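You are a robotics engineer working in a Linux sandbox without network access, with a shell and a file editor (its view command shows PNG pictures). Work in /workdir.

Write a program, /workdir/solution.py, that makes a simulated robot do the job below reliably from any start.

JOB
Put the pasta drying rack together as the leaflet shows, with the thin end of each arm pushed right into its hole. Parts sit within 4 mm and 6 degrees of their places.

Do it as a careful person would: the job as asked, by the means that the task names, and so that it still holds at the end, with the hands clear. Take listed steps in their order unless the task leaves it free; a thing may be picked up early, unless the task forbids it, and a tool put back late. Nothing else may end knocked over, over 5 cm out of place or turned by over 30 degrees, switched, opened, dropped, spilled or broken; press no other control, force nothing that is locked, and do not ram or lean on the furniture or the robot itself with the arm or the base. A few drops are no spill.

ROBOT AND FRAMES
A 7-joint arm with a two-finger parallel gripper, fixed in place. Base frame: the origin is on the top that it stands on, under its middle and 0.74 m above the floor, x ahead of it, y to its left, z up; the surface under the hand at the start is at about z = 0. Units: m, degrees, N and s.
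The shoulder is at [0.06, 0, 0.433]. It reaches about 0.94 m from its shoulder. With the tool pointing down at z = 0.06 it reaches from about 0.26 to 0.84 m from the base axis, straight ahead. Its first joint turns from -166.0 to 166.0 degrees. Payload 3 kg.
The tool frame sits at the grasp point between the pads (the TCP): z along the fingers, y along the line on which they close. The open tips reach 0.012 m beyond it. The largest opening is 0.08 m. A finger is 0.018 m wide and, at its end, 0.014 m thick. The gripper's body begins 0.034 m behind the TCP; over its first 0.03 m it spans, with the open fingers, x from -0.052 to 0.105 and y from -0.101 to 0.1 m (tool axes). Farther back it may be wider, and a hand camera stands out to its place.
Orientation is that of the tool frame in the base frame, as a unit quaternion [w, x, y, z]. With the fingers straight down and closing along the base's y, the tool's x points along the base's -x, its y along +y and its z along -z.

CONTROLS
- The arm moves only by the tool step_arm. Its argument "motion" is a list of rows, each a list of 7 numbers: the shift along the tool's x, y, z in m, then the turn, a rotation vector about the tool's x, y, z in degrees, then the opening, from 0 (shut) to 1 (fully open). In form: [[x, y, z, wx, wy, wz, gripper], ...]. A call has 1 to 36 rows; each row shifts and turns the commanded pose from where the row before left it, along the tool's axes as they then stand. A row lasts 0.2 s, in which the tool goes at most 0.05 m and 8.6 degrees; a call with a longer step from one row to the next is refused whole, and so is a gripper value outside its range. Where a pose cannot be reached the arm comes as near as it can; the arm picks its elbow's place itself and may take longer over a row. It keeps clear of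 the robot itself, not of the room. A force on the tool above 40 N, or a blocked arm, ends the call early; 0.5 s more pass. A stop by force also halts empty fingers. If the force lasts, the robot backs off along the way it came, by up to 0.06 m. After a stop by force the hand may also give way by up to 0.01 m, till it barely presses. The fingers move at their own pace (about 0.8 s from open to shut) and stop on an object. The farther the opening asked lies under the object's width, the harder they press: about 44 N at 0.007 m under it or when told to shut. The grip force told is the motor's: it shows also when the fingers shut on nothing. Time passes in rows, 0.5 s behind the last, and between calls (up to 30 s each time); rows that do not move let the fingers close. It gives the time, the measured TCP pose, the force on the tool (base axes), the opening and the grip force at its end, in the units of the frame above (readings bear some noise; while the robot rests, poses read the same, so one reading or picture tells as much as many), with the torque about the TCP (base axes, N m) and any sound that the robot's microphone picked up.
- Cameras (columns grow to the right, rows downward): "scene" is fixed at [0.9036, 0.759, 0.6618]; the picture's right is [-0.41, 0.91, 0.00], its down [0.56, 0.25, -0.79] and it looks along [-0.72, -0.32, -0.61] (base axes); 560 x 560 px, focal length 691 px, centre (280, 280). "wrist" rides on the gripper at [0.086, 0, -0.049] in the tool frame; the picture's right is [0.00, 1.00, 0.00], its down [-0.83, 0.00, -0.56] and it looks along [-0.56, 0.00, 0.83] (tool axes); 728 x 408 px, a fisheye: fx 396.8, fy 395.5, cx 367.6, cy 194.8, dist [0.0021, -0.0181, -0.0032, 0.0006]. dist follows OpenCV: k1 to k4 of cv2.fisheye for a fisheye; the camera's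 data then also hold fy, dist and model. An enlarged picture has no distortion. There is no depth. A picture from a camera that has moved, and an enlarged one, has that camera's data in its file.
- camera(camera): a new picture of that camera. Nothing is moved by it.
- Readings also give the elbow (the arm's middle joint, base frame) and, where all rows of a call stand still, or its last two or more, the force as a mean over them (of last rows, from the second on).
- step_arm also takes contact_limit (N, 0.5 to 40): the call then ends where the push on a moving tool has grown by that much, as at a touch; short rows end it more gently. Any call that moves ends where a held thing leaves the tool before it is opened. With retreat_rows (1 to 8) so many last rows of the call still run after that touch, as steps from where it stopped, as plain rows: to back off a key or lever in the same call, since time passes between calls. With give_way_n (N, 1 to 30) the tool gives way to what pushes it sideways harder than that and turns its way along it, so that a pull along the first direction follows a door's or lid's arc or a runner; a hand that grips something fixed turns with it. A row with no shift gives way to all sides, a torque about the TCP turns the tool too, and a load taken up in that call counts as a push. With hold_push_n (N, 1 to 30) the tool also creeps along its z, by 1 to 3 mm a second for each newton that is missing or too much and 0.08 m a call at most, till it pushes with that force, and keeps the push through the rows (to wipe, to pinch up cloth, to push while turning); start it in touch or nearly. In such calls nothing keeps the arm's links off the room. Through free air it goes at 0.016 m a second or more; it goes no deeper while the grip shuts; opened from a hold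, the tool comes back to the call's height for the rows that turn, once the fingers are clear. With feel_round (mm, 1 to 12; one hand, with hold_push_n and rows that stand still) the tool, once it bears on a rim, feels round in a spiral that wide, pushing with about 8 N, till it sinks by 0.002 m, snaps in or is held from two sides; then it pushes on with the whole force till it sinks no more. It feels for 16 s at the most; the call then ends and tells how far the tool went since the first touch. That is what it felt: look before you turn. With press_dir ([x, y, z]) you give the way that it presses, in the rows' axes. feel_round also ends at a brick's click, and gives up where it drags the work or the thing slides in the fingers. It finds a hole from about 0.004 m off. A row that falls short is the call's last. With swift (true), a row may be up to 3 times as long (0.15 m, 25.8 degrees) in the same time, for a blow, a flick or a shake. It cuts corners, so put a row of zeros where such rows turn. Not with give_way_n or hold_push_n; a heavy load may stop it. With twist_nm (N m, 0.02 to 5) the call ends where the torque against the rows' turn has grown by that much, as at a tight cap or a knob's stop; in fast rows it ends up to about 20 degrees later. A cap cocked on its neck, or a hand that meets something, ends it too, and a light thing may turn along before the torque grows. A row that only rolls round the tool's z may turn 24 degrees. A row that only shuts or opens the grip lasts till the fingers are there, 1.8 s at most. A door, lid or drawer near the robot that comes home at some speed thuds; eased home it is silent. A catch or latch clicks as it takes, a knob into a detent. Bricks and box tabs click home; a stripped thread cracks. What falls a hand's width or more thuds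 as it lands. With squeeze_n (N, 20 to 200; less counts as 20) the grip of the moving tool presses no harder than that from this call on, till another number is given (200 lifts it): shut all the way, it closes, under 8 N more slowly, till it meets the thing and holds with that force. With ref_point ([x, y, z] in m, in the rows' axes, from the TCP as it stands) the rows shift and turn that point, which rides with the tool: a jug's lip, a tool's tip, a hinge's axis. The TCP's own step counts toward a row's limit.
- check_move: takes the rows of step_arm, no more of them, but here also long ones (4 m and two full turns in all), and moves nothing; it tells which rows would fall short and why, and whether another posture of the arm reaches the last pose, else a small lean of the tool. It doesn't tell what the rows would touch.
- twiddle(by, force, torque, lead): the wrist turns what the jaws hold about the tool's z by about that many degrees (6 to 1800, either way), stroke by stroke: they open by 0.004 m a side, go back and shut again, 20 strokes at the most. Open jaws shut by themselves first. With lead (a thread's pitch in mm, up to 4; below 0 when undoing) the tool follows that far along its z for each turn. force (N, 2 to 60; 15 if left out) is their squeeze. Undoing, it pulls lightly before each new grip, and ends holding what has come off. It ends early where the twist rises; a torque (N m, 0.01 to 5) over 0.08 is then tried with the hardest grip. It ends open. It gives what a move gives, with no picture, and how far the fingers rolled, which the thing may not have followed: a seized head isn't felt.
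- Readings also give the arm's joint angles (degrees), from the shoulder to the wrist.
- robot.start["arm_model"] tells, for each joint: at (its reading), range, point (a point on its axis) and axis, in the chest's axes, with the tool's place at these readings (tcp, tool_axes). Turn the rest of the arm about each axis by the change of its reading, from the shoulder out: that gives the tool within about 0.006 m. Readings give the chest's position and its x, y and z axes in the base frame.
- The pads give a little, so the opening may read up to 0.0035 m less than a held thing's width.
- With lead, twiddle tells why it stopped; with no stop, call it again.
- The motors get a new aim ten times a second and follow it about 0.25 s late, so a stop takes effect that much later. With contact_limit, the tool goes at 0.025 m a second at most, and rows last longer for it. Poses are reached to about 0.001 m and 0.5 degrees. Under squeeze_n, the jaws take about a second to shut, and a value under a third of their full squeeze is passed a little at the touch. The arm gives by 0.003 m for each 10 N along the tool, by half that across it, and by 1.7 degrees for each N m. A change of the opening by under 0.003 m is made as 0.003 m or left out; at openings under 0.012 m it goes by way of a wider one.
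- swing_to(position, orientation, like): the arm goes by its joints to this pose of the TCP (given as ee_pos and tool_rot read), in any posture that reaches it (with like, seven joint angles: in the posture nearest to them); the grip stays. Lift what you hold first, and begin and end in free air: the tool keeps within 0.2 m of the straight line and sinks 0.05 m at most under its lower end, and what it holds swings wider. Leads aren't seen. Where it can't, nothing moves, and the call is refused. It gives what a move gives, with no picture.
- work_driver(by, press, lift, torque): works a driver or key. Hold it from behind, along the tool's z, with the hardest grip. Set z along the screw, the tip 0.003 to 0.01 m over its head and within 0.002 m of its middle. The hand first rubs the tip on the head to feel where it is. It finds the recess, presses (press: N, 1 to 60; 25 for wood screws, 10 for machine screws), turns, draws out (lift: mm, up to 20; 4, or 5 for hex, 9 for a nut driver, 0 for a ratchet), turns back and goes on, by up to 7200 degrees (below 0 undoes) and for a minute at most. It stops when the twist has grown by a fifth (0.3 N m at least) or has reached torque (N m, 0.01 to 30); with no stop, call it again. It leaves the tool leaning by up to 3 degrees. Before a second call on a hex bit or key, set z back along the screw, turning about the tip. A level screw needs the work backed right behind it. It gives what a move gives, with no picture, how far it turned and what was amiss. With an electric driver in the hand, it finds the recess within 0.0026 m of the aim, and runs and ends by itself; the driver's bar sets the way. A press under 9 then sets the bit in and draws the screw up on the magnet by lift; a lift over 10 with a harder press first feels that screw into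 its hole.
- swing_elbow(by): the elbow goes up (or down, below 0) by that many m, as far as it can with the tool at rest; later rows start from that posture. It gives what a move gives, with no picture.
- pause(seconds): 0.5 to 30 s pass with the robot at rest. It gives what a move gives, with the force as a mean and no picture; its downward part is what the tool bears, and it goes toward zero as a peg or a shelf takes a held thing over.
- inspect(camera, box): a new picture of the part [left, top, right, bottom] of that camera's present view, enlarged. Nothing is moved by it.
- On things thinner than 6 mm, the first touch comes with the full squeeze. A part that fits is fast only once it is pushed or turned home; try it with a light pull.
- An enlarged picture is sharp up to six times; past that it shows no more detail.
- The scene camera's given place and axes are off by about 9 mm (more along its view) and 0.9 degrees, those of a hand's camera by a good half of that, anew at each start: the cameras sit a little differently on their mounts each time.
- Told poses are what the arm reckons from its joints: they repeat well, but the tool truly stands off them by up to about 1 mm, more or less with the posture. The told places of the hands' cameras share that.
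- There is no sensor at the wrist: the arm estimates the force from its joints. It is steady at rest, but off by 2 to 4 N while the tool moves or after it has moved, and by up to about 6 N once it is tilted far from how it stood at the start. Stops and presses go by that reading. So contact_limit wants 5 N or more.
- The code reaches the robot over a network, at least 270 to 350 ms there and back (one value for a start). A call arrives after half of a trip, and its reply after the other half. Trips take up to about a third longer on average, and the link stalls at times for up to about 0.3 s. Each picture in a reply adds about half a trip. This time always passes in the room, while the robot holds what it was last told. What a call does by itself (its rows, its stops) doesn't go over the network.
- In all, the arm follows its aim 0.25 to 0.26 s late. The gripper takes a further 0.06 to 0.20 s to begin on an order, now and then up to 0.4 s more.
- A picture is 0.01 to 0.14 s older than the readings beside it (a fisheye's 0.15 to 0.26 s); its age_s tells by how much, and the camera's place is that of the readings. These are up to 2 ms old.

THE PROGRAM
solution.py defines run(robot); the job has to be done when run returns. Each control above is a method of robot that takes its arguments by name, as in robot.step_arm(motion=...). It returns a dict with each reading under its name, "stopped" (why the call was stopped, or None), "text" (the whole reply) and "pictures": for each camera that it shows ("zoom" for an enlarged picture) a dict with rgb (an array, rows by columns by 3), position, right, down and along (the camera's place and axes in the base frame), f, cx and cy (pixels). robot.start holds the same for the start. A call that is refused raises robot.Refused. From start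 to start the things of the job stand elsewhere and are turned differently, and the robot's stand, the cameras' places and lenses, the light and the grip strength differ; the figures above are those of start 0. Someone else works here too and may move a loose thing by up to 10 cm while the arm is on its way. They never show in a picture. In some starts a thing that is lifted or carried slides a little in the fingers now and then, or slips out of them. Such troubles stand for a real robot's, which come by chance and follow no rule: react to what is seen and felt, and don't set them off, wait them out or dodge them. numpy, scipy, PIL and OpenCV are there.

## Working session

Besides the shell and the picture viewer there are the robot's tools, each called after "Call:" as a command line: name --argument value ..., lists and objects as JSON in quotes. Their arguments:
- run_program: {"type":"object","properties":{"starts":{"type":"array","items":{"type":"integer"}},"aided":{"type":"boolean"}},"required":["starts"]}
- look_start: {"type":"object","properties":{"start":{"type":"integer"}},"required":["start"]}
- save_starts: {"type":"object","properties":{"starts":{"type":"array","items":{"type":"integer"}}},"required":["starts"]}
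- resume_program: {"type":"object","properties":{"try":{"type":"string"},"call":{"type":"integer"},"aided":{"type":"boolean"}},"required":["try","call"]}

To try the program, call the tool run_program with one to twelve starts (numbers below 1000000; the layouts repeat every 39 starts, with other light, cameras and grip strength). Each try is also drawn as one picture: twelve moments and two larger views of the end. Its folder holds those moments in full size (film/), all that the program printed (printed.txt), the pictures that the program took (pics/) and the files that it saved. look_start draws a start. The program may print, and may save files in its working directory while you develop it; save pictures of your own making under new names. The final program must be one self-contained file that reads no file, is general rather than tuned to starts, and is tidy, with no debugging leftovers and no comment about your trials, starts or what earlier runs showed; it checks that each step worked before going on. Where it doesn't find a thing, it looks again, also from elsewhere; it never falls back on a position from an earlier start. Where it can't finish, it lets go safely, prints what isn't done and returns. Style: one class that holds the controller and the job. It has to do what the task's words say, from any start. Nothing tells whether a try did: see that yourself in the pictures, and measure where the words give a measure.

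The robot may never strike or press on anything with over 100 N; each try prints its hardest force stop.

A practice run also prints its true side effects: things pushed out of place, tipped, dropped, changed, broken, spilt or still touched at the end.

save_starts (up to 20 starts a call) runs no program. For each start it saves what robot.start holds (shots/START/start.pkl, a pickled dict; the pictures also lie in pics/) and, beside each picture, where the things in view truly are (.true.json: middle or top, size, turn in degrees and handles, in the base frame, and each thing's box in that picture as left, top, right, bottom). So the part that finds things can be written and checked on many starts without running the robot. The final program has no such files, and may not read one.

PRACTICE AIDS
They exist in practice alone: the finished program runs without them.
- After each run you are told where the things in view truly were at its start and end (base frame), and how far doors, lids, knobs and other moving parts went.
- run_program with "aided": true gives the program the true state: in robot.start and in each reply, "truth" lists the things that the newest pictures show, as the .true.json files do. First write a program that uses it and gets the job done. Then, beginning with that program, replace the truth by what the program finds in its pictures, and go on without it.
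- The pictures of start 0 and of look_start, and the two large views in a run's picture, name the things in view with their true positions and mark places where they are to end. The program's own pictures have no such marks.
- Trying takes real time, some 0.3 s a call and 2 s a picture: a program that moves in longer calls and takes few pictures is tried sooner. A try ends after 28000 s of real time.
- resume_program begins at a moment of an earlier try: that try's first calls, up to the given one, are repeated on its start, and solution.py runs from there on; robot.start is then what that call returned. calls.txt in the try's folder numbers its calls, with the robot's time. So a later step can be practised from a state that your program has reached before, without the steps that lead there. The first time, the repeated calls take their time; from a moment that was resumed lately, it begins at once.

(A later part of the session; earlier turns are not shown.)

```bash
cd /workdir; cat src/c_vision.py src/d_find.py
```

```text
    # ---- Pictures ----

    def keep(self, picture):
        """Adds the told camera pose, the hand's state and a smoothed copy to a picture."""
        frame = pose(np.column_stack([picture[key] for key in ('right', 'down', 'along')]), picture['position'])
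        smooth = cv2.GaussianBlur(picture['rgb'].astype(np.float32), (0, 0), 0.8)
        return dict(picture, frame=frame, smooth=smooth, width=self.width, load=self.held, mounted=True)

    def picture(self):
        return self.keep(self.robot.camera(camera='wrist')['pictures']['wrist'])

    def zoom(self, points, border=0.008):
        """An enlarged wrist picture of the part of the view that shows these points."""
        seen = apply(np.linalg.inv(self.tool @ self.wrist @ self.mount), points)
        pixels = self.project(self.lens, seen)
        size = np.array(self.lens['rgb'].shape[1::-1])
        reach = np.ptp(np.clip(pixels, 0, size), axis=0).max() / 2 + border * self.lens['f'] / seen[:, 2].mean()
        reach = np.clip(reach, 40, size[1] / 2)
        middle = np.clip((pixels.min(0) + pixels.max(0)) / 2, reach, size - reach)
        box = np.r_[middle - reach, middle + reach].round().astype(int).tolist()
        return self.keep(self.robot.inspect(camera='wrist', box=box)['pictures']['zoom'])

    def eye(self, picture):
        """Where the camera truly stood."""
        return picture['frame'] @ self.mount if picture['mounted'] else picture['frame']

    def hand_in(self, picture):
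        return picture['frame'] @ np.linalg.inv(self.wrist)

    @staticmethod
    def project(picture, points):
        """Pixels of points given in the camera's frame."""
        flat = points[..., :2] / np.maximum(points[..., 2:], 1e-4)
        if 'dist' in picture:
            radius = np.linalg.norm(flat, axis=-1, keepdims=True) + 1e-9
            angle = np.arctan(radius)
            flat = flat * angle * np.polyval([*picture['dist'][::-1], 1], angle ** 2) / radius
        return flat * [picture['f'], picture.get('fy', picture['f'])] + [picture['cx'] - 0.5, picture['cy'] - 0.5]

    def in_sight(self, picture, points, boxes=()):
        """Which points lie in the picture with neither the hand nor one of the boxes before them."""
        eye = self.eye(picture)
        seen = apply(np.linalg.inv(eye), points)
        pixels = self.project(picture, seen)
        clear = (seen[:, 2] > 0.015) & ((pixels > 3) & (pixels < np.array(picture['rgb'].shape[1::-1]) - 4)).all(1)
        boxes = list(boxes)
        if picture['mounted']:
            for side, (y, z, half) in itertools.product((-1, 1), FINGER_BOXES):
                frame = self.hand_in(picture) @ shift(0, side * (picture['width'] / 2 + y), z)
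                boxes.append((frame, half, 0.0015))
            if picture['load']:
                kind, grip = picture['load']
                boxes += self.boxes([(kind, self.hand_in(picture) @ grip)], 0.001)
        for frame, half, padding in boxes:
            back = np.linalg.inv(frame)
            origin = apply(back, eye[:3, 3])
            rays = apply(back, points) - origin + 1e-12
            hits = (np.array([-1, 1])[:, None, None] * (np.array(half) + padding) - origin) / rays
            enter, leave = hits.min(0).max(1), hits.max(0).min(1)
            clear &= (enter > leave) | (enter > 1) | (leave < 0)
        return clear

    # ---- Measuring parts by their outlines ----

    def outline(self, picture, kind, place):
        """Points along a part's outline, in its own frame, and the outward normals in the picture."""
        view = np.linalg.inv(self.eye(picture)) @ place
        near = np.linalg.norm(view[:3, 3]) < picture['f'] / 4000
        pieces = [apply(view, corners) for corners in SHAPES[kind] + FACES.get(kind, []) * int(near)]
        solids = set(range(len(SHAPES[kind])))
        flats = [np.float32(piece[:, :2] / np.maximum(piece[:, 2:], 0.002)) for piece in pieces]
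        hulls = [cv2.convexHull(flat, returnPoints=False).ravel() for flat in flats]
        points, normals = [], []
        for k, (piece, hull) in enumerate(zip(pieces, hulls)):
            first, along = piece[hull], piece[np.roll(hull, -1)] - piece[hull]
            lengths = np.linalg.norm(self.project(picture, first + along) - self.project(picture, first), axis=1)
            ends = np.r_[0, np.cumsum(np.minimum(lengths, 3000) + 1e-6)]
            side, share = np.divmod(np.interp(np.arange(2, ends[-1], 5), ends, np.arange(len(ends))), 1)
            side = side.astype(int)
            on = first[side] + share[:, None] * along[side]
            tangent = unit(self.project(picture, on + 1e-4 * unit(along[side])) - self.project(picture, on))
            outer = np.ones(len(on), bool)
            for other in solids - {k} if k in solids else ():
                ring = flats[other][hulls[other]]
                out = unit((np.roll(ring, -1, 0) - ring)[:, ::-1] * [1, -1])
                outer &= (((on[:, :2] / on[:, 2:])[:, None] - ring) * out).sum(2).max(1) > 2 / picture['f']
            points.append(on[outer])
            normals.append(tangent[outer, ::-1] * [1, -1])
        return apply(np.linalg.inv(view), np.vstack(points)), np.vstack(normals)

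    @staticmethod
    def edges(picture, pixels, normals, reach):
        """How far along each normal the best edge lies, in pixels, and whether there is one."""
        steps = np.arange(-reach - 1.5, reach + 1.6, 0.5)
        profile = 0
        for aside in (-1.5, 0, 1.5):
            spots = np.float32(pixels[:, None] + steps[:, None] * normals[:, None]
                               + aside * normals[:, None, ::-1] * [1, -1])
            profile += cv2.remap(picture['smooth'], spots[..., 0], spots[..., 1], cv2.INTER_CUBIC,
                                 borderMode=cv2.BORDER_REPLICATE) / 3
        change, steps = profile[:, 2:] - profile[:, :-2], steps[1:-1]
        strength = np.sqrt((change ** 2).sum(2) + 2 * (change[..., 0] - change[..., 2]) ** 2)
        left, here, right = strength[:, :-2], strength[:, 1:-1], strength[:, 2:]
        score = here * ((here >= left) & (here > right)) * np.exp(-0.5 * (steps[1:-1] / reach) ** 2)
        best = np.arange(len(pixels)), score.argmax(1)
        bend = np.minimum(left[best] - 2 * here[best] + right[best], -1e-6)
        return steps[1:-1][best[1]] + 0.25 * (left[best] - right[best]) / bend, score[best] > 4

    def fit(self, things, pictures, reach, boxes=(), calibrate=False):
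        """Lays the outlines of things on the edges in the pictures.

        Each thing is (kind, guessed pose, spread), the spread being how far the guess may be
        off along and about its own axes (m, degrees). With calibrate, the wrist camera's seat
        is fitted too. Returns for each thing its pose and the share of its outline on edges.
        """
        spreads = np.array([spread for _, _, spread in things] + [MOUNT_SPREAD], float)
        spreads[:, 3:] = np.radians(spreads[:, 3:])
        spreads = spreads.ravel() * np.repeat([1] * len(things) + [calibrate], 6)
        moves, mount = np.zeros((len(things) + 1, 6)), self.mount
        for reach in [*np.geomspace(reach, 0.0006, 2 + int(np.log2(reach / 0.0004))), 0.0004, 0.0004]:
            rows, misses, support = [], [], np.zeros((len(things), 2))
            for (k, (kind, guess, _)), picture in itertools.product(enumerate(things), pictures):
                place = guess @ nudge(moves[k])
                points, normals = self.outline(picture, kind, place)
                shown = self.in_sight(picture, apply(place, points), boxes)
                if shown.sum() < 5:
                    continue
                view = np.linalg.inv(self.eye(picture)) @ place
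                points, normals, seen = points[shown], normals[shown], apply(view, points[shown])
                pixels = self.project(picture, seen)
                window = max(2.0, reach * picture['f'] / np.median(np.linalg.norm(seen, axis=1)))
                miss, found = self.edges(picture, pixels, normals, window)
                support[k] += np.exp(-(2 * miss[found] / window) ** 2).sum(), len(miss)
                slope = np.column_stack([((self.project(picture, seen + 1e-6 * way) - pixels) * normals).sum(1) / 1e-6
                                         for way in np.eye(3)])
                own = slope @ view[:3, :3]
                row = np.zeros((len(miss), len(moves), 6))
                row[:, k] = np.c_[own, np.cross(points, own)]
                row[:, -1] = -np.c_[slope, np.cross(seen, slope)] * picture['mounted']
                rows.append(row[found].reshape(-1, len(spreads)) * spreads / (window / 4))
                misses.append(miss[found] / (window / 4))
            if not rows:
                break
            rows, misses = np.vstack(rows), np.concatenate(misses)
            so_far, step = moves.ravel() / np.maximum(spreads, 1e-12), np.zeros(len(spreads))
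            for softness in (4, 2, 1, 1, 1, 1):
                weighted = rows.T * 0.15 / (1 + ((rows @ step - misses) / softness) ** 2)
                step = np.linalg.solve(weighted @ rows + np.eye(len(step)), weighted @ misses - so_far)
            moves += (step * spreads).reshape(-1, 6)
            self.mount = mount @ nudge(moves[-1])
        return [(guess @ nudge(move), hits / max(count, 30))
                for (_, guess, _), move, (hits, count) in zip(things, moves, support)]

    # ---- Finding things by their colours ----

    def along_sight(self, picture, points, height):
        """The points slid along their lines of sight to that height."""
        eye = self.eye(picture)[:3, 3]
        return eye + (points - eye) * (eye[2] - height) / (eye[2] - points[..., 2:])

    def chart(self, picture, frame, reach, cell, boxes=()):
        """Maps of how much a square on a level plane looks like the table, the board and pale and dark wood."""
        side = np.arange(-round(reach / cell), round(reach / cell) + 1) * cell
        points = apply(frame, np.dstack([*np.meshgrid(side, side), np.zeros((len(side),) * 2)]))
        pixels = np.float32(self.project(picture, apply(np.linalg.inv(self.eye(picture)), points)))
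        shown = self.in_sight(picture, self.along_sight(picture, points.reshape(-1, 3), BOARD_TOP), boxes)
        sample = np.log(picture['smooth'][::4, ::4].reshape(-1, 3) + 2)
        low, high = np.percentile(sample[:, 1], [55, 85])
        white = np.median(sample[(sample[:, 1] >= low) & (sample[:, 1] <= high)], axis=0)
        tint = np.log(cv2.remap(picture['smooth'], pixels[..., 0], pixels[..., 1], cv2.INTER_LINEAR) + 2) - white
        red, green, blue = tint.transpose(2, 0, 1)
        warmth = red - blue
        wood = ramp(warmth, 0.15, 0.3) * ramp(green - blue, 0.08, 0.16) * ramp(red - green, -0.1, 0)
        pale = ramp(green + 4 * (2 * green - red - blue), -0.6, -0.2)
        maps = [ramp(np.abs(warmth), 0.2, 0.1) * ramp(green, -0.6, -0.35),
                ramp(warmth, -0.06, -0.14) * ramp(green, -1.5, -1.1) * ramp(green - blue, 0.1, 0),
                wood * pale, wood * (1 - pale)]
        return np.float32(np.dstack(maps) * shown.reshape(*green.shape, 1))

    @staticmethod
    def search(maps, cell, pattern, angles):
        """How well a pattern matches the maps at each cell, and at which angle it does best."""
        reach = max(np.hypot(*np.abs(np.reshape(box, (2, 2))).max(1)) for box, _ in pattern)
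        x, y = np.meshgrid(*[np.arange(-int(reach / cell) - 1, int(reach / cell) + 2) * cell] * 2)
        best, best_angle = np.full(maps.shape[:2], -np.inf), np.zeros(maps.shape[:2])
        for angle in angles:
            c, s = np.cos(np.radians(angle)), np.sin(np.radians(angle))
            u, v, kernel = c * x + s * y, c * y - s * x, 0
            for (left, right, near, far), weights in pattern:
                inside = ramp(np.minimum(np.minimum(u - left, right - u), np.minimum(v - near, far - v)),
                              -cell / 2, cell / 2)
                kernel += np.float32(inside[..., None] / inside.sum() * weights)
            score = sum(cv2.filter2D(maps[..., k], -1, kernel[..., k], borderType=cv2.BORDER_CONSTANT)
                        for k in range(4) if kernel[..., k].any())
            best_angle[score > best], best = angle, np.maximum(score, best)
        return best, best_angle

    def matches(self, kind, picture, frame, reach, boxes=()):
        """Where round a frame a thing's pattern matches, best first. The poses' x runs along the pattern's."""
        height, cell, angles = SEARCHES[kind]
        frame = frame @ shift(Z * height)
        score, angle = self.search(self.chart(picture, frame, reach, cell, boxes), cell, PATTERNS[kind], angles)
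        rows, columns = np.nonzero((score >= cv2.dilate(score, np.ones((5, 5)))) & (score > 0.5))
        middle = len(score) // 2
        return [frame @ shift((c - middle) * cell, (r - middle) * cell, 0) @ turn(Z, angle[r, c])
                for r, c in sorted(zip(rows, columns), key=lambda spot: -score[spot])]

    def floors(self, point):
        """The heights of what a part may be resting on at a point, the likeliest first."""
        x, y, _ = apply(np.linalg.inv(self.board), point)
        on_foot = 'foot' in self.parts and np.abs(
            apply(np.linalg.inv(self.parts['foot']), point)[:2]).max() < FOOT_HALF + 0.015
        outside = max(abs(x) - BOARD_HALF[0], abs(y) - BOARD_HALF[1])
        options = [(BOARD_TOP + FOOT_HEIGHT, on_foot), (RAIL_TOP, 0.12 < abs(x) < 0.31 and -0.15 < y < 0.06),
                   (BOARD_TOP, outside < 0.015), (0, outside > -0.015)]
        return [height for height, possible in options if possible]

    def guesses(self, kind, picture, match):
        """The poses that a thing may have whose pattern matched there."""
        middle, along = match[:3, 3], match[:3, 0]
        if kind in ('board', 'foot'):
            return [axes(middle * [1, 1, 0] + Z * BOARD_TOP * (kind == 'foot'), along, Z)]
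        if kind == 'head':
            return [axes(self.along_sight(picture, middle, floor + 0.028) - 0.028 * Z, along, Z) @ turn(Z, yaw)
                    for floor in self.floors(middle) for yaw in (0, 15, 30)]
        radius, half = (POST_HALF, POST_REACH) if kind == 'post' else (ARM_RADIUS, ARM_LENGTH / 2)
        ends = middle - half * along, middle + half * along
        heights = [(floor, floor) for floor in self.floors(middle)]
        heights += [pair for pair in itertools.product(*map(self.floors, ends)) if pair[0] != pair[1]]
        poses = []
        for pair in heights:
            a, b = (self.along_sight(picture, end, floor + radius) for end, floor in zip(ends, pair))
            level = axes((a + b) / 2, Z, b - a)
            poses += [level] if kind == 'post' else [level @ turn(X, flip) @ shift(Z * half) for flip in (0, 180)]
        return poses

    def best_fit(self, kind, guesses, pictures, reach, boxes=(), spread=None):
        """The best fit from several guesses, the likeliest first, and how well it lies on edges."""
        spread = SPREADS[kind] if spread is None else spread
        fits = [self.fit([(kind, guess, spread)], pictures, reach, boxes)[0] for guess in guesses]
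        return fits[np.argmax([support - 0.01 * rank for rank, (_, support) in enumerate(fits)])]

    def spot(self, kind, pictures, count=1):
        """Finds up to so many more parts of a kind."""
        found = []
        for picture in pictures:
            known = [(k, place) for k, place in self.things() if k != 'foot' or kind == 'head']
            masks = self.boxes(known + [(kind, place) for place in found], 0.002)
            for match in self.matches(kind, picture, self.board @ shift(0, -0.1, 0), 0.6, masks)[:count + 3]:
                if len(found) < count and apply(np.linalg.inv(self.board), match[:3, 3])[1] < 0.2:
                    place, support = self.best_fit(kind, self.guesses(kind, picture, match), pictures, 0.006,
                                                   self.boxes(known))
                    others = found + [other for k, other in known if k == kind]
                    if support > 0.5 and all(np.linalg.norm(middle_of(kind, place) - middle_of(kind, other)) > 0.006
                                             for other in others):
                        found.append(place)
            if len(found) == count:
                break
        return found

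    def view(self, target, distance, facing, spread=180, lean=0):
        """Moves so that the wrist camera sees a point from that distance, if it can.

        The camera's side of the hand points toward `facing`, give or take `spread`, and
        the line of sight leans that way by about `lean`.
        """
        sight = self.wrist[:3, 3] + distance * turn(Y, -SIGHT)[:3, 2]
        poses, costs = [], []
        for yaw, pitch, bank in itertools.product(range(-150, 181, 30), (0, -15, 12), (0, -15, 15, -30, 30)):
            if abs(yaw) <= spread or (spread == 0 and yaw == 180):
                down = turn(Z, facing + yaw) @ turn(X, 180)
                poses.append([shift(target) @ down @ turn(X, bank) @ turn(Y, SIGHT + lean + pitch) @ shift(-sight)])
                costs.append(abs(pitch) / 20 + abs(bank) / 25 + (abs(yaw) / 120 if 0 < spread < 180 else 0))
        return self.go(poses, costs, least=0.02) is not None
```

```bash
cd /workdir; cat src/e_stock.py src/f_hands.py
```

```text
    # ---- Taking stock ----

    def find_board(self):
        """Finds the board roughly, from the scene camera or else by looking round with the hand."""
        for bearing in (None, None, 0, 50, -50, 100, -100):
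            if bearing is None:
                picture = dict(self.keep(self.robot.camera(camera='scene')['pictures']['scene']), mounted=False)
            elif self.view(apply(turn(Z, bearing), 0.5 * X), 0.55, bearing, 0):
                picture = self.picture()
            for match in self.matches('board', picture, np.eye(4), 1.0)[:1]:
                self.board = self.guesses('board', picture, match)[0]
                return
        raise RuntimeError('The board with the parts is nowhere to be seen.')

    def outlooks(self):
        """Pictures of the board and the table round it, from one side after another."""
        for x, y, distance, facing, leeway in OUTLOOKS:
            if self.view(apply(self.board, (x, y, 0.02)), distance, heading(self.board[:3, 0]) + facing, leeway):
                picture = self.picture()
                self.bare.append(self.chart(picture, self.board, 0.5, 0.01)[..., 0])
                yield picture

    def calibrate(self, pictures, things, reach):
        """Fits the board, some parts and the wrist camera's seat to the same pictures."""
        things = [('board', self.board)] + things
        fits = self.fit([(kind, place, SPREADS[kind]) for kind, place in things], pictures, reach, calibrate=True)
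        self.board = fits[0][0]
        if fits[0][1] < 0.45:
            self.board, self.mount = None, np.eye(4)
            raise RuntimeError("The board isn't where it seemed to be.")

    def missing(self):
        """How many of each kind are not accounted for."""
        kinds = [kind for kind, _ in self.things() + ([self.held] if self.held else [])]
        return {kind: count - kinds.count(kind) for kind, count in KIT.items() if kinds.count(kind) < count}

    def take_stock(self):
        """Finds all parts afresh, looking from more and more sides while one is missing."""
        fresh = self.board is None
        if fresh:
            self.find_board()
        self.bare = []
        if not self.held:
            self.set_opening(FULL_OPENING)
        outlooks = self.outlooks()
        pictures = list(itertools.islice(outlooks, 3))
        if fresh and pictures:
            for match in self.matches('board', pictures[0], self.board, 0.45)[:1]:
                self.board = self.guesses('board', pictures[0], match)[0]
            self.calibrate(pictures, [], 0.025)
        self.place_foot(pictures)
        if self.source is not None:
            self.check_rack()
        self.parts = {kind: place for kind, place in self.parts.items() if kind in self.fixed | {'foot'}}
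        self.loose_arms = []
        while True:
            for kind, count in self.missing().items():
                found = self.spot(kind, pictures, count)
                if kind == 'arm':
                    self.loose_arms += found
                elif found:
                    self.parts[kind] = found[0]
            further = next(outlooks, None) if self.missing() else None
            if further is None:
                break
            pictures = [further] + pictures[:3]
        if fresh:
            self.calibrate(pictures, self.things(), 0.003)
        self.stale = False

    def place_foot(self, pictures):
        """Finds the foot; what is fixed to it goes with it."""
        known = self.parts
        self.parts, filled, loose = {}, self.filled, self.loose_arms
        self.filled, self.loose_arms = set(), []
        found = self.spot('foot', pictures)
        self.parts, self.filled, self.loose_arms = known, filled, loose
        if not found:
            raise RuntimeError("The foot can't be found.")
        turned = heading((np.linalg.inv(self.parts.get('foot', found[0])) @ found[0])[:3, 0])
        self.parts['foot'] = found[0] @ turn(Z, -90 * round(turned / 90))
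        self.parts.update({kind: self.home(kind) for kind in self.fixed})

    def measure_head(self, picture, reach=0.004):
        """The head's pose on the post, which has some play, and how well it fits the picture."""
        head = self.parts['head'] if 'head' in self.fixed else self.home('head')
        guesses = [shift(reach * way) @ head for way in (0 * X, X, Y, -X, -Y)]
        return self.best_fit('head', guesses, [picture], reach / 2, spread=(0.003, 0.003, 0.0005, 0.5, 0.5, 2))

    def measure_arm(self, picture, hole):
        """How far the arm of a hole stands out of it, and how well it fits the picture."""
        settled = self.seat(hole) @ shift(-Z * PIN / 2) @ turn(Y, HOLE_SLOPE) @ shift(Z * PIN / 2)
        arm, support = self.best_fit('arm', [settled @ shift(-Z * out) for out in (0, 0.002, 0.004, 0.007, 0.01)],
                                     [picture], 0.002, self.boxes([('head', self.parts['head'])], 0.0005),
                                     (0.001, 0.001, 0.001, 2, 2, 0))
        return -apply(np.linalg.inv(settled), arm[:3, 3])[2], support

    def check_rack(self):
        """Looks at what stands on the foot. Returns the holes whose arms are not right in."""
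        top = apply(self.home('head'), Z * HOLE_HEIGHT)
        if not self.view(top, 0.2, 0, lean=0 if 'head' in self.fixed else 20):
            raise RuntimeError("The rack can't be looked at.")
        picture = self.zoom(top + 0.06 * np.array([X, -X, Y, -Y, 0.2 * Z, -Z]))
        head, support = self.measure_head(picture)
        if support > 0.6:
            self.fixed = {'post', 'head'}
            self.parts.update(post=self.home('post'), head=head)
            arms = [self.measure_arm(picture, hole) for hole in range(8)]
            self.filled = {hole for hole, (_, support) in enumerate(arms) if support > 0.6}
            return {hole for hole in self.filled if arms[hole][0] > 0.003}
        _, support = self.best_fit('post', [self.home('post')], [picture], 0.003, spread=(0.002,) * 3 + (1,) * 3)
        self.fixed, self.filled = {'post'} if support > 0.6 else set(), set()
        self.parts.update({kind: self.home(kind) for kind in self.fixed})
        return set()

    # ---- Picking up and laying down ----

    @staticmethod
    def grips(kind, any_way=False):
        """Ways to take a part, as (tool's pose above it, tool's pose on it, cost) in the part's frame.

        The wrist camera faces the end that goes in. With any_way, an arm may be taken
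        as it can only be laid elsewhere.
        """
        if kind == 'head':
            holds = [(turn(Z, 45 * k) @ shift(Z * (HEAD_HEIGHT - 0.016)) @ turn(X, 180), pitch, 0, abs(pitch) / 15)
                     for k in range(8) for pitch in (0, 15, -15)]
        elif kind == 'post':
            holds = [(axes(-end * back * Z, end * Z, -X) @ turn(X, roll), pitch, short,
                      abs(roll) / 10 + abs(back - 0.021) * 30 + abs(pitch - 24) / 20 + short * 50)
                     for end, back, roll, pitch, short in itertools.product(
                         (1, -1), (0.021, 0.006, 0.036), (0, 4, -4, 8, -8), (24, 14), (0.003, 0.006))]
        elif any_way:
            holds = [(axes(-back * Z, end * Z, -X) @ turn(X, roll), pitch, 0.008 + abs(pitch) / 1e4,
                      abs(roll) / 20 + abs(back - 0.085) * 10 + abs(pitch - 10) / 40)
                     for end, back, roll, pitch in itertools.product(
                         (1, -1), (0.085, 0.066, 0.106, 0.024, 0.156), (0, 12, -12, 24, -24), (10, -8, 28))]
        else:
            holds = [(axes(-back * Z, Z, -X) @ turn(X, roll), pitch, short,
                      abs(roll) / 25 + (0.066 - back) * 40 + abs(pitch - 18) / 30 + short * 100)
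                     for back, roll, pitch, short in itertools.product(
                         (0.066, 0.045), (0, 10, -10, 20, -20), (18, 4, 30), (0.003, 0.006, 0.009))]
        rise = 0.07 if kind == 'head' else 0.055
        return [(frame @ shift(-rise * Z) @ turn(Y, pitch) @ shift(-short * Z),
                 frame @ turn(Y, pitch) @ shift(-short * Z), cost) for frame, pitch, short, cost in holds]

    def move_part(self, kind, old, new):
        """Notes that a loose part lies at another place; None stands for the hand."""
        if kind == 'arm':
            self.loose_arms = [arm for arm in self.loose_arms if arm is not old] + [new] * (new is not None)
        elif new is None:
            del self.parts[kind]
        else:
            self.parts[kind] = new

    def pick(self, kind, place, any_way=False):
        """Picks up a loose part, after a close look at it. Returns whether there is a way to."""
        grips = self.grips(kind, any_way)
        number = self.go([[place @ above, place @ on] for above, on, _ in grips], [cost for *_, cost in grips],
                         opening=OPENINGS[kind], travel=OPENINGS[kind])
        if number is None:
            return False
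        above, on, _ = grips[number]
        others = self.boxes([thing for thing in self.things() if thing[1] is not place])
        spread = SPREADS[kind] if kind == 'head' else (0.001, 0.003, 0.003, 2, 0.5, 0.5 * (kind == 'post'))
        seen, support = self.best_fit(kind, [place], [self.picture()], 0.004, others, spread)
        if support < 0.6 or gap(seen, place)[0] > 0.006:
            raise RuntimeError(f"The {kind} isn't where it was.")
        self.move_part(kind, place, seen)
        self.glide(seen @ above)
        if not self.glide(seen @ on, 0.005, contact_limit=8):
            self.glide(seen @ above)
            raise RuntimeError(f'Something is in the way to the {kind}.')
        self.set_opening(0)
        if not -0.004 < self.width - WIDTHS[kind] < 0.002:
            self.set_opening(OPENINGS[kind])
            self.glide(seen @ above)
            raise RuntimeError(f"The {kind} isn't between the fingers as it should be.")
        self.move_part(kind, seen, None)
        self.source, self.held = seen, (kind, self.squared(kind, np.linalg.inv(self.tool) @ seen))
        self.run_rows([shift(0.008 * Z) @ self.aim] + between(shift(0.008 * Z) @ self.aim, seen @ above, 0.015, 4))
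        return True

    @staticmethod
    def squared(kind, grip):
        """A part's pose in the tool frame once the pads have centred it and turned it flat."""
        middle, along = grip[:3, 3] * [1, 0, 1], grip[:3, 2] * [1, 0, 1]
        if kind == 'head':
            return axes(middle, X, along)
        return axes(middle, -Z, along * np.sign(along[0]) if kind == 'post' else along)

    def measure_load(self, picture):
        """Notes how the held part now sits in the fingers."""
        (kind, grip), hand = self.held, self.hand_in(picture)
        pivot = {'arm': (0.003, 0.0007, 0.003, 0.4, 3, 0), 'post': (0.003, 0.002, 0, 1, 3, 0.3),
                 'head': (0.003, 0.001, 0.002, 0.4, 3, 0.5)}[kind]
        slips = [np.eye(4)] + [shift(size * way) for size in (0.004, -0.004, 0.009, -0.009) for way in (X, Z)]
        slips += [turn(Y, angle) for angle in (5, -5, 12, -12)]
        for guesses in (slips[:1], slips):
            seen, support = self.best_fit(kind, [hand @ slip @ grip for slip in guesses], [dict(picture, load=None)],
                                          0.002, spread=pivot)
            if support > 0.85:
                break
        if support < 0.55:
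            raise RuntimeError(f"It isn't clear how the {kind} sits in the fingers.")
        self.held = picture['load'] = kind, np.linalg.inv(hand) @ seen

    def carrying(self, place):
        """The tool's pose that brings the held part to that place."""
        return place @ np.linalg.inv(self.held[1])

    def let_go(self, away):
        """Opens the fingers and draws them back along themselves."""
        kind, self.held = self.held[0], None
        self.set_opening(OPENINGS[kind])
        self.glide(self.aim @ shift(-away * Z), 0.015)

    def free_spots(self):
        """Places on the bare table where an arm may lie and be taken however full the rack is."""
        bare = cv2.erode(np.max(self.bare, axis=0), np.ones((5, 5))) > 0.5
        spots = []
        for x, y, way in itertools.product(np.arange(-0.3, 0.31, 0.06), (-0.2, -0.26, -0.32), range(0, 360, 45)):
            spot = shift(x, y, ARM_RADIUS) @ turn(Z, way) @ axes(X * ARM_LENGTH / 2, Z, X)
            line = apply(spot, np.linspace(0 * Z, -ARM_LENGTH * Z, 9))
            column, row = np.round(line[:, :2] / 0.01 + 50).astype(int).T
            others = [apply(arm, np.linspace(0 * Z, -ARM_LENGTH * Z, 9)) for arm in self.loose_arms]
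            apart = all(np.linalg.norm(apply(self.board, line)[:, None] - other, axis=2).min() > 0.05 for other in others)
            if apart and bare[row, column].all() and -0.35 < line[:, 1].min() and line[:, 1].max() < -0.174:
                spots.append(self.board @ spot)
        above, on, _ = min((grip for grip in self.grips('arm') if grip[1][0, 3] > 0.008), key=lambda grip: grip[2])
        filled, self.filled = self.filled, set(range(8)) if 'head' in self.fixed else set()
        ranked = self.choose([[spot @ above, spot @ on] for spot in spots], [0] * len(spots), OPENINGS['arm'],
                             least=-0.002, loaded=0) if spots else []
        self.filled = filled
        return [(spots[number], cost) for number, _, cost in ranked if cost < ranked[0][2] + 1.5]

    def lay_down(self, spots):
        """Lays the held part down at the best of these (place, cost) pairs. Returns whether it could."""
        kind = self.held[0]
        rolls = (0, 12, -12) if kind == 'arm' else (0,)
        options = [(spot @ turn(Z, roll), cost + abs(roll) / 12) for spot, cost in spots for roll in rolls]
        strokes = [[shift(rise * Z) @ self.carrying(spot) for rise in (0.05, 0.004)] for spot, _ in options]
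        number = self.go(strokes, [cost for _, cost in options], opening=OPENINGS[kind], least=-0.001) if spots else None
        if number is None:
            return False
        self.measure_load(self.picture())
        spot = options[number][0]
        self.glide(shift(0.02 * Z) @ self.carrying(spot))
        self.glide(shift(-0.001 * Z) @ self.carrying(spot), 0.003, contact_limit=6)
        self.let_go(0.05)
        self.move_part(kind, None, axes(spot[:3, 3], Z, spot[:3, 2]) if kind == 'arm' else spot)
        return True
```

```bash
cd /workdir; cat src/g_job.py; cat dev/x.py dev/mk.sh; cat tools/off.py tools/sch.py tools/why.py
```

```text
    # ---- The leaflet's steps ----

    def press_on(self, seat):
        """Lowers the held part onto its seat. Returns whether it came to bear there, and else lifts it off."""
        target = self.carrying(seat)
        self.glide(shift(0.034 * Z) @ target, 0.01)
        self.glide(shift(-0.012 * Z) @ target, 0.002, contact_limit=9)
        height = self.tool[2, 3] - target[2, 3]
        home = -0.009 < height < 0.008
        if home:
            self.glide(shift(Z * (self.tool[2, 3] - self.aim[2, 3])) @ self.aim, 0.002)
        else:
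            self.glide(shift(0.06 * Z) @ target, 0.01)
        return home

    def over_seat(self, seats):
        """Carries the held part over the handiest of several equal seats, and returns that."""
        strokes = [[shift(rise * Z) @ self.carrying(seat) for rise in (0.075, 0.035, 0)] for seat in seats]
        number = self.go(strokes, [0] * len(seats), opening=OPENINGS[self.held[0]])
        if number is None:
            raise RuntimeError(f"The {self.held[0]} can't be brought to its place.")
        return seats[number]

    def mount_post(self):
        """Step 2: the post goes into the foot."""
        foot = self.parts['foot']
        if self.view(middle_of('foot', foot), 0.28, 0):
            self.parts['foot'], support = self.best_fit('foot', [foot], [self.picture()], 0.003)
            if support < 0.6:
                self.parts['foot'] = foot
                raise RuntimeError("The foot isn't where it was.")
        seat = self.over_seat([self.home('post') @ turn(Z, 90 * k) @ turn(X, 180) for k in range(4)])
        self.measure_load(self.zoom(apply(self.tool @ self.held[1], [-0.02 * Z, 0.07 * Z]), 0.02))
        if not self.press_on(seat):
            raise RuntimeError("The post didn't go into the foot.")
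        self.let_go(0.06)
        self.parts['post'] = self.home('post')
        self.check_rack()
        if 'post' not in self.fixed:
            raise RuntimeError("The post doesn't stand in the foot.")

    def mount_head(self):
        """Step 3: the head goes onto the post. Its square socket fits one way in two."""
        for twist in (0, 45, 0, 45):
            seat = self.over_seat([self.home('head') @ turn(Z, 90 * k + twist) for k in range(4)])
            picture = self.picture()
            self.measure_load(picture)
            post, support = self.best_fit('post', [self.home('post')], [picture], 0.003,
                                          spread=(0.002, 0.002, 0.0005, 0.5, 0.5, 1))
            if support < 0.5:
                raise RuntimeError("The post isn't where it was.")
            lean = apply(post, Z * POST_REACH) - apply(self.home('post'), Z * POST_REACH)
            if self.press_on(shift(lean * [1, 1, 0]) @ seat):
                break
        else:
            raise RuntimeError("The head didn't go onto the post.")
        self.let_go(0.05)
        self.parts['head'] = self.home('head')
        self.check_rack()
        if 'head' not in self.fixed:
            raise RuntimeError("The head doesn't sit on the post.")

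    def open_holes(self, filled):
        """Steps 4 and 5: the holes square to the foot's sides come before the diagonal ones."""
        return [hole for hole in range(0, 8, 2) if hole not in filled] or [h for h in range(8) if h not in filled]

    def follow_head(self, picture):
        """Measures where the head now leans to, and returns by how much it has moved."""
        head, support = self.measure_head(picture)
        if support < 0.5:
            raise RuntimeError("The head isn't where it was.")
        moved = middle_of('head', head) - middle_of('head', self.parts['head'])
        self.parts['head'] = head
        return moved

    def face_picture(self, hole):
        return self.zoom(apply(self.seat(hole), [(0, 0.024, -0.035), (0, -0.024, -0.035), (0.01, 0, 0.01)]), 0.003)

    def mount_arm(self):
        """The held arm goes into a hole."""
        options = list(itertools.product(self.open_holes(self.filled), (0, 10, -10, 25, -25, 45, -45)))

        def stroke(hole, roll):
            """Over the head, back, before the hole, just in, and pushed home."""
            return [self.carrying(shift(rise * Z) @ self.seat(hole) @ shift(Z * (depth - PIN)) @ turn(Z, roll))
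                    for depth, rise in ((0.042, 0.03), (-0.01, 0.03), (-0.007, 0), (0.007, 0), (PIN + 0.003, 0))]

        number = self.go([stroke(*option) for option in options],
                         [abs(roll) / 25 + 10 * (hole != self.next_hole) for hole, roll in options],
                         opening=OPENINGS['arm'], loaded=3)
        if number is None:
            raise RuntimeError("The arm can't be brought to a hole.")
        hole, roll = options[number]
        picture = self.zoom(np.vstack([apply(self.parts['head'], SHAPES['head'][0]), self.tool[:3, 3]]), 0.006)
        self.measure_load(picture)
        self.follow_head(picture)
        _, back, before, just_in, home = stroke(hole, roll)
        self.run_rows(between(self.aim, back, 0.015, 4) + between(back, before, 0.01, 4) + [before])
        entered = self.glide(just_in, 0.002, contact_limit=6)
        if entered:
            picture = self.face_picture(hole)
            self.follow_head(picture)
            entered = apply(np.linalg.inv(self.seat(hole)), (self.tool @ self.held[1])[:3, 3])[2] > 0.003 - PIN
        if not entered:
            self.run_rows(between(self.aim, before, 0.004, 4) + between(before, back, 0.01, 4))
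            raise RuntimeError("The arm didn't find its hole.")
        self.glide(home, 0.002, contact_limit=6)
        self.let_go(0.035)
        self.filled.add(hole)
        picture = self.face_picture(hole)
        self.follow_head(picture)
        out, support = self.measure_arm(picture, hole)
        if support < 0.6:
            raise RuntimeError("The arm didn't stay in its hole.")

    def blockers(self, arm):
        """The sets of holes that must be empty for a loose arm to be taken, each with its cost."""
        grips = self.grips('arm')
        strokes = np.array([[arm @ above, arm @ on] for above, on, _ in grips])
        ranked = self.choose(strokes, [cost for *_, cost in grips], OPENINGS['arm'], least=0.0015)
        if not ranked:
            return {}
        numbers, first, costs = map(np.array, zip(*ranked))
        postures = np.vstack([first, self.solve(strokes[numbers, 1], first, 6, 0.05)[0]])
        room = [self.clearance(postures, OPENINGS['arm'], boxes=self.boxes([('arm', self.seat(hole))]))
                for hole in range(8)]
        blocked = np.reshape(room, (8, 2, -1)).min(1).T < 0.014
        return {frozenset(np.flatnonzero(row).tolist()): cost for row, cost in zip(blocked[::-1], costs[::-1])}

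    def schedule(self):
        """Orders the loose arms and the holes so that the rack bars the way to as few arms as can be.

        Returns (arm, hole, whether the arm has first to be laid elsewhere) for each.
        """
        blockers = [self.blockers(arm) for arm in self.loose_arms]

        @functools.cache
        def best(arms, filled):
            plans = []
            for arm, hole in itertools.product(arms, self.open_holes(filled)):
                costs = [cost for holes, cost in blockers[arm].items() if not holes & filled]
                lopsided = abs(sum(np.exp(0.25j * np.pi * k) for k in filled | {hole}))
                rest_cost, rest = best(arms - {arm}, filled | {hole})
                plans.append((min(costs, default=20) + 0.3 * lopsided ** 2 + rest_cost, [(arm, hole, not costs)] + rest))
            return min(plans, default=(0, []))

        plan = best(frozenset(range(len(blockers))), frozenset(self.filled))[1]
        return [(self.loose_arms[arm], hole, barred) for arm, hole, barred in plan]

    def fetch_arm(self):
        """Picks up the next arm, or first lays one elsewhere that couldn't be taken in its turn."""
        plan = self.schedule()
        for arm, _, barred in plan:
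            if barred and self.pick('arm', arm, any_way=True):
                if not self.lay_down(self.free_spots()):
                    raise RuntimeError('There is no room to lay the arm down.')
                return
        for arm, self.next_hole, barred in plan:
            if not barred and self.pick('arm', arm):
                return
        raise RuntimeError('No loose arm can be taken.')

    # ---- The job ----

    def advance(self):
        """Does the next piece of the job. Returns whether the rack is complete."""
        if self.stale:
            self.take_stock()
        if self.held:
            {'post': self.mount_post, 'head': self.mount_head, 'arm': self.mount_arm}[self.held[0]]()
        elif 'head' not in self.fixed:
            kind = 'head' if 'post' in self.fixed else 'post'
            if kind not in self.parts or not self.pick(kind, self.parts[kind]):
                raise RuntimeError(f"The {kind} can't be taken.")
        elif len(self.filled) < 8:
            self.fetch_arm()
        else:
            self.check_rack()
            self.stale = len(self.filled) < 8
            return not self.stale
        return False

    def build(self):
        setbacks = 0
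        while setbacks < 6:
            try:
                if self.advance():
                    print('The rack is put together.')
                    return
            except RuntimeError as setback:
                print(setback)
                setbacks += 1
                self.stale = True

import pickle, time
np.set_printoptions(precision=2,suppress=True,linewidth=160)
class Dev(RackBuilder):
    def __init__(s,robot,state=None):
        s.log=[]; s.loud=False
        if state is None: super().__init__(robot)
        else:
            s.__dict__.update(state); s.robot=robot; s.random=np.random.default_rng(0); s.read(robot.start); s.model_arm(s.first)
        s.calls=0
    def keep(s,p):
        p=super().keep(p); s.log.append({k:v for k,v in p.items() if k!='smooth'}); return p
    def read(s,r):
        s.reply=r; r=super().read(r)
        if s.loud or r['stopped']: print('   t',r['time'],'z %.1f'%(s.tool[2,3]*1e3),'off',(s.tool[:3,3]-s.want[:3,3])*1e3 if s.loud else '','F',s.force,'w',s.width,(r['stopped'] or '')[:60],r['text'].split('time:')[0].strip()[:200],[l for l in r['text'].splitlines() if 'sound' in l or 'hear' in l] or '')
        return r
    def run_rows(s,poses,**k): s.want=poses[-1]; return super().run_rows(poses,**k)
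    def tr(s,*names):
        r=s.robot.camera(camera='scene')
        for n in names: print(n,[(t['centre'],t['yaw'],t['tilt']) for t in r['truth'] if t['name']=='rack '+n and(n!='arm' or t['centre'][2]>0.04 or t['centre'][2]<0.025)])
        s.log.append(dict(r['pictures']['scene']))
    def szoom(s,P,size):
        c=s.first['pictures']['scene']
        v=np.array(P)-c['position']; z=v@c['along']; u=v@c['right']/z*c['f']+c['cx']+14; w=v@c['down']/z*c['f']+c['cy']; h=size/2/z*c['f']
        u=np.clip(u,h,560-h); w=np.clip(w,h,560-h)
        s.log.append(dict(s.robot.inspect(camera='scene',box=[float(x) for x in(u-h,w-h,u+h,w+h)])['pictures']['zoom']))
    def save(s):
        pickle.dump(s.log,open('log.pkl','wb'))
        pickle.dump({k:v for k,v in s.__dict__.items() if k not in('robot','log','random','reply')},open('state.pkl','wb'))
def six(a,b):
    d=np.linalg.inv(a)@b; return np.r_[d[:3,3]*1e3,Rotation.from_matrix(d[:3,:3]).as_rotvec(degrees=True)]
def dev9(robot):
    b=Dev(robot); b.first=robot.start; b.mount=M9; b.board=B9; b.parts=dict(foot=P9[0],post=P9[1],head=P9[2]); b.loose_arms=list(P9[3:7])+list(A9[4:]); return b
def resume(robot,run):
    import glob
    b=Dev(robot,pickle.load(open(glob.glob('/workdir/runs/%03d_*/state.pkl'%run)[0],'rb'))); b.loud=False; return b
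inv=np.linalg.inv
cd /workdir; cat src/*.py dev/cal9.py dev/x.py dev/$1.py > solution.py
# offline helpers: load the solution's pieces, make a builder with true poses
import glob, pickle, json, numpy as np, time, sys
src=''.join(open(f).read() for f in sorted(glob.glob('/workdir/src/*.py')))
exec(compile(src,'sol','exec'),globals())
np.set_printoptions(precision=3,suppress=True,linewidth=160)
class Fake:
    class Refused(Exception): pass
    def __init__(s,n): s.start=pickle.load(open(f'/workdir/shots/{n}/start.pkl','rb'))
def hd(deg): return np.array([np.cos(np.radians(deg)),np.sin(np.radians(deg)),0])
def truth(n):
    T=json.load(open(f'/workdir/shots/{n}/pics/000_scene.true.json'))['things']
    g=lambda k:[t for t in T if t['name']=='rack '+k]
    arms=g('arm'); C=np.array([a['centre'] for a in arms]); ex=unit(C[7]-C[3]); ey=np.cross(Z,ex)
    board=axes(C.mean(0)*[1,1,0]+0.045*ey,ex,Z)
    f,p,h=g('foot')[0],g('post')[0],g('head')[0]
    parts=dict(foot=axes(np.r_[f['centre'][:2],0.012],hd(f['yaw']),Z),post=axes(np.array(p['centre']),Z,hd(p['yaw']+90)),head=axes(np.r_[h['centre'][:2],0.012],hd(h['yaw']),Z))
    return board,parts,[axes(c+ey*ARM_LENGTH/2,Z,ey) for c in C]
def builder(n):
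    b=RackBuilder(Fake(n)); b.board,b.parts,b.loose_arms=truth(n); return b
def logs(b,run,n):
    L=pickle.load(open(f'/workdir/runs/{run:03d}_start{n}/log.pkl','rb')); out=[]
    for p in L:
        q=b.keep(p); q['width']=p.get('width',0.08); out.append(q)
    return out
def six(a,b):
    d=np.linalg.inv(a)@b; return np.r_[d[:3,3]*1e3,Rotation.from_matrix(d[:3,:3]).as_rotvec(degrees=True)]
inv=np.linalg.inv
exec(open('tools/off.py').read())
for n in map(int,sys.argv[1:]):
    b=builder(n); f=b.parts['foot']; t=time.time()
    post=axes(b.parts['post'][:3,3],Z,b.board[:3,0]); b.parts['post']=post
    out=[]
    for kind in('post','head'):
        G=b.grips(kind); p=b.parts[kind]
        r=b.choose([[p@a,p@o] for a,o,_ in G],[c for *_,c in G],OPENINGS[kind])
        if not r: out.append(kind+' NONE'); continue
        o=G[r[0][0]][1]; b.held=(kind,b.squared(kind,inv(o))); del b.parts[kind]
        cs=[]
        for tw in((0,) if kind=='post' else (0,45)):
            seats=[b.home(kind)@turn(Z,90*k+tw)@turn(X,180*(kind=='post')) for k in range(4)]
            r2=b.choose([[shift(rise*Z)@b.carrying(s) for rise in (0.075,0.035,0)] for s in seats],[0]*4,OPENINGS[kind]); cs.append(r2[0][2] if r2 else 99)
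        out.append('%s %.1f(%.1f) %s'%(kind,r[0][2],G[r[0][0]][2],np.round(cs,1))); b.held=None; b.parts[kind]=b.home(kind); b.fixed.add(kind)
    plan=b.schedule(); idx=lambda a:[i for i,x in enumerate(b.loose_arms) if x is a][0]
    s=''
    for a,h,bar in plan:
        s+=' %d>%d'%(idx(a),h)
        if bar:
            G=b.grips('arm',True); r=b.choose([[a@u,a@o] for u,o,_ in G],[c for *_,c in G],OPENINGS['arm']); s+='*(%s)'%('%.1f'%r[0][2] if r else 'NONE')
    cs=[]; b.held=('arm',b.squared('arm',inv(b.grips('arm')[0][1]))); b.loose_arms=[]
    for h in range(8):
        b.filled={k for k in range(8) if k!=h and (h%2 or k%2==0)}
        rolls=(0, 10, -10, 25, -25, 45, -45)
        S=[[b.carrying(shift(rise * Z) @ b.seat(h) @ shift(Z * (depth - PIN)) @ turn(Z, roll)) for depth, rise in ((0.042, 0.03), (-0.01, 0.03), (-0.007, 0), (0.007, 0), (PIN + 0.003, 0))] for roll in rolls]
        r=b.choose(S,[abs(x)/25 for x in rolls],0.022,loaded=3); cs.append(r[0][2] if r else 99)
    print(n,*out,s,'| ins %.1f'%max(cs),'%.0fs'%(time.time()-t),flush=True)
exec(open('tools/off.py').read())
for n in (1,15,18,26,34):
    b=builder(n); print(n,'head',apply(inv(b.board),b.parts['head'][:3,3]),'r',np.linalg.norm(b.parts['head'][:2,3]).round(3))
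for n in range(39):
    T=json.load(open(f'/workdir/shots/{n}/pics/000_scene.true.json'))['things']; b=builder(n)
    for t in T:
        if 'shirt' in t['name']: print(n,apply(inv(b.board),t['centre']),{k:v for k,v in t.items() if k in('size','foot_top_z')}); last=t
print(last)
for n in (0,12,24,25):
    b=builder(n); b.parts['post']=b.home('post'); b.parts['head']=b.home('head'); b.loose_arms=[]
    print(n,'foot r',np.linalg.norm(b.parts['foot'][:2,3]).round(3),'bearing',round(heading(b.parts['foot'][:3,3])))
    for gi,(a,o,c) in enumerate(b.grips('arm')[:9:3]):
      b.held=('arm',b.squared('arm',inv(o))); cs=[]
      for h in range(8):
        b.filled={k for k in range(8) if k!=h and (h%2 or k%2==0)}
        rolls=(0, 10, -10, 25, -25, 45, -45)
        S=[[b.carrying(shift(rise * Z) @ b.seat(h) @ shift(Z * (depth - PIN)) @ turn(Z, roll)) for depth, rise in ((0.042, 0.03), (-0.01, 0.03), (-0.007, 0), (0.007, 0), (PIN + 0.003, 0))] for roll in rolls]
        r=b.choose(S,[abs(x)/25 for x in rolls],0.022,loaded=3); cs.append('%d:%s'%((heading(-b.seat(h)[:3,2])-heading(b.parts['foot'][:3,3])+180)%360-180,'%.1f'%r[0][2] if r else 'NONE'))
      print('  ',gi,*cs)
```

View /workdir/start0/pics/000_scene.png

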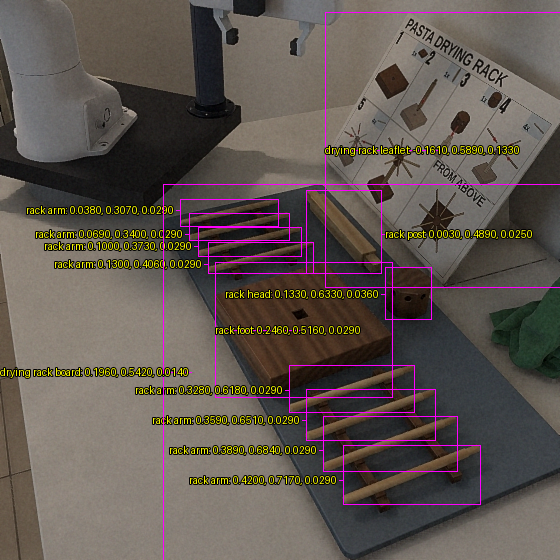

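```bash
cd /workdir; cat shots/1/pics/000_scene.true.json | python -c "
import json,sys
T=json.load(sys.stdin)
print({k:v for k,v in T.items() if k!='things'})
for t in T['things']: print(t)
" | cut -c1-420; python tools/why.py 2>&1 | head -60 | cut -c1-200
```

```text
{'time_s': 0.0}
{'name': 'rack foot', 'centre': [0.533, 0.25, 0.029], 'size': [0.176, 0.176, 0.034], 'yaw': -3.0, 'tilt': 0, 'foot_top_z': [0.012, 0.046], 'box': [215, 271, 359, 402]}
{'name': 'rack post', 'centre': [0.37, 0.412, 0.025], 'size': [0.026, 0.026, 0.228], 'yaw': 84.0, 'tilt': 90, 'foot_top_z': [0.012, 0.038], 'box': [281, 192, 350, 279]}
{'name': 'rack head', 'centre': [0.654, 0.428, 0.036], 'size': [0.058, 0.058, 0.047], 'yaw': -80.0, 'tilt': 0, 'foot_top_z': [0.012, 0.059], 'box': [396, 314, 437, 359]}
{'name': 'rack arm', 'centre': [0.389, 0.261, 0.029], 'size': [0.17, 0.01, 0.01], 'yaw': -93.0, 'tilt': 7, 'foot_top_z': [0.023, 0.035], 'box': [205, 252, 291, 291]}
{'name': 'rack arm', 'centre': [0.344, 0.263, 0.029], 'size': [0.17, 0.01, 0.01], 'yaw': -93.0, 'tilt': 7, 'foot_top_z': [0.023, 0.035], 'box': [195, 236, 279, 274]}
{'name': 'rack arm', 'centre': [0.299, 0.265, 0.029], 'size': [0.17, 0.01, 0.01], 'yaw': -93.0, 'tilt': 7, 'foot_top_z': [0.023, 0.035], 'box': [185, 221, 268, 257]}
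{'name': 'rack arm', 'centre': [0.254, 0.267, 0.029], 'size': [0.17, 0.01, 0.01], 'yaw': -93.0, 'tilt': 7, 'foot_top_z': [0.023, 0.035], 'box': [176, 206, 257, 240]}
{'name': 'rack arm', 'centre': [0.678, 0.248, 0.029], 'size': [0.17, 0.01, 0.01], 'yaw': -93.0, 'tilt': 7, 'foot_top_z': [0.023, 0.035], 'box': [285, 376, 381, 428]}
{'name': 'rack arm', 'centre': [0.723, 0.246, 0.029], 'size': [0.17, 0.01, 0.01], 'yaw': -93.0, 'tilt': 7, 'foot_top_z': [0.023, 0.035], 'box': [300, 399, 397, 454]}
{'name': 'rack arm', 'centre': [0.768, 0.244, 0.029], 'size': [0.17, 0.01, 0.01], 'yaw': -93.0, 'tilt': 7, 'foot_top_z': [0.023, 0.035], 'box': [315, 423, 415, 481]}
{'name': 'rack arm', 'centre': [0.813, 0.242, 0.029], 'size': [0.17, 0.01, 0.01], 'yaw': -93.0, 'tilt': 7, 'foot_top_z': [0.023, 0.035], 'box': [332, 448, 433, 509]}
{'name': 'drying rack board', 'centre': [0.535, 0.3, 0.014], 'size': [0.66, 0.3, 0.028], 'yaw': -3.0, 'tilt': 0, 'foot_top_z': [0.0, 0.028], 'box': [160, 181, 505, 549]}
1 head [0.113 0.134 0.012] r 0.782
15 head [0.172 0.132 0.012] r 0.731
18 head [0.143 0.137 0.012] r 0.577
26 head [0.073 0.137 0.012] r 0.653
34 head [0.195 0.114 0.012] r 0.856
4 [0.131 0.274 0.032] {}
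5 [0.142 0.28  0.032] {}
11 [0.17  0.303 0.032] {}
13 [0.152 0.285 0.032] {}
18 [0.154 0.275 0.032] {}
20 [0.14  0.278 0.032] {}
28 [0.202 0.285 0.032] {}
29 [0.114 0.285 0.032] {}
31 [0.184 0.291 0.032] {}
{'name': 'green t-shirt', 'centre': [0.533, -0.64, 0.032], 'corners': [[0.432, -0.59, 0.004], [0.581, -0.758, 0.008], [0.632, -0.685, 0.002], [0.463, -0.541, 0.004]], 'top_z': 0.111, 'own_corners': [[
0 foot r 0.572 bearing 65
   0 165:0.8 -149:NONE -104:0.6 -59:0.6 -14:0.6 30:0.7 75:0.7 120:0.8
   1 165:0.8 -149:1.7 -104:0.6 -59:0.6 -14:0.6 30:0.7 75:0.7 120:0.8
   2 165:1.3 -149:0.9 -104:0.6 -59:0.6 -14:0.7 30:0.7 75:0.7 120:0.8
12 foot r 0.596 bearing 64
   0 -15:0.6 29:0.7 74:0.7 119:0.8 164:0.8 -150:NONE -105:0.6 -60:0.6
   1 -15:0.6 29:0.7 74:0.7 119:0.8 164:0.8 -150:1.7 -105:0.6 -60:0.6
   2 -15:1.1 29:1.0 74:0.7 119:0.8 164:1.2 -150:0.9 -105:0.6 -60:0.6
24 foot r 0.527 bearing 23
   0 -155:NONE -110:0.6 -65:0.6 -20:0.6 24:0.6 69:0.7 114:0.7 159:NONE
   1 -155:1.4 -110:0.7 -65:0.6 -20:0.6 24:0.6 69:0.7 114:0.7 159:1.1
   2 -155:2.0 -110:0.6 -65:0.6 -20:0.6 24:0.7 69:0.7 114:0.7 159:NONE
25 foot r 0.435 bearing 54
   0 -143:2.9 -98:0.6 -53:0.6 -8:0.6 36:0.7 81:0.7 126:1.2 171:NONE
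   1 -143:NONE -98:0.7 -53:0.6 -8:0.6 36:0.7 81:0.7 126:1.2 171:NONE
   2 -143:2.6 -98:0.6 -53:0.6 -8:0.6 36:0.7 81:0.7 126:1.2 171:NONE
```

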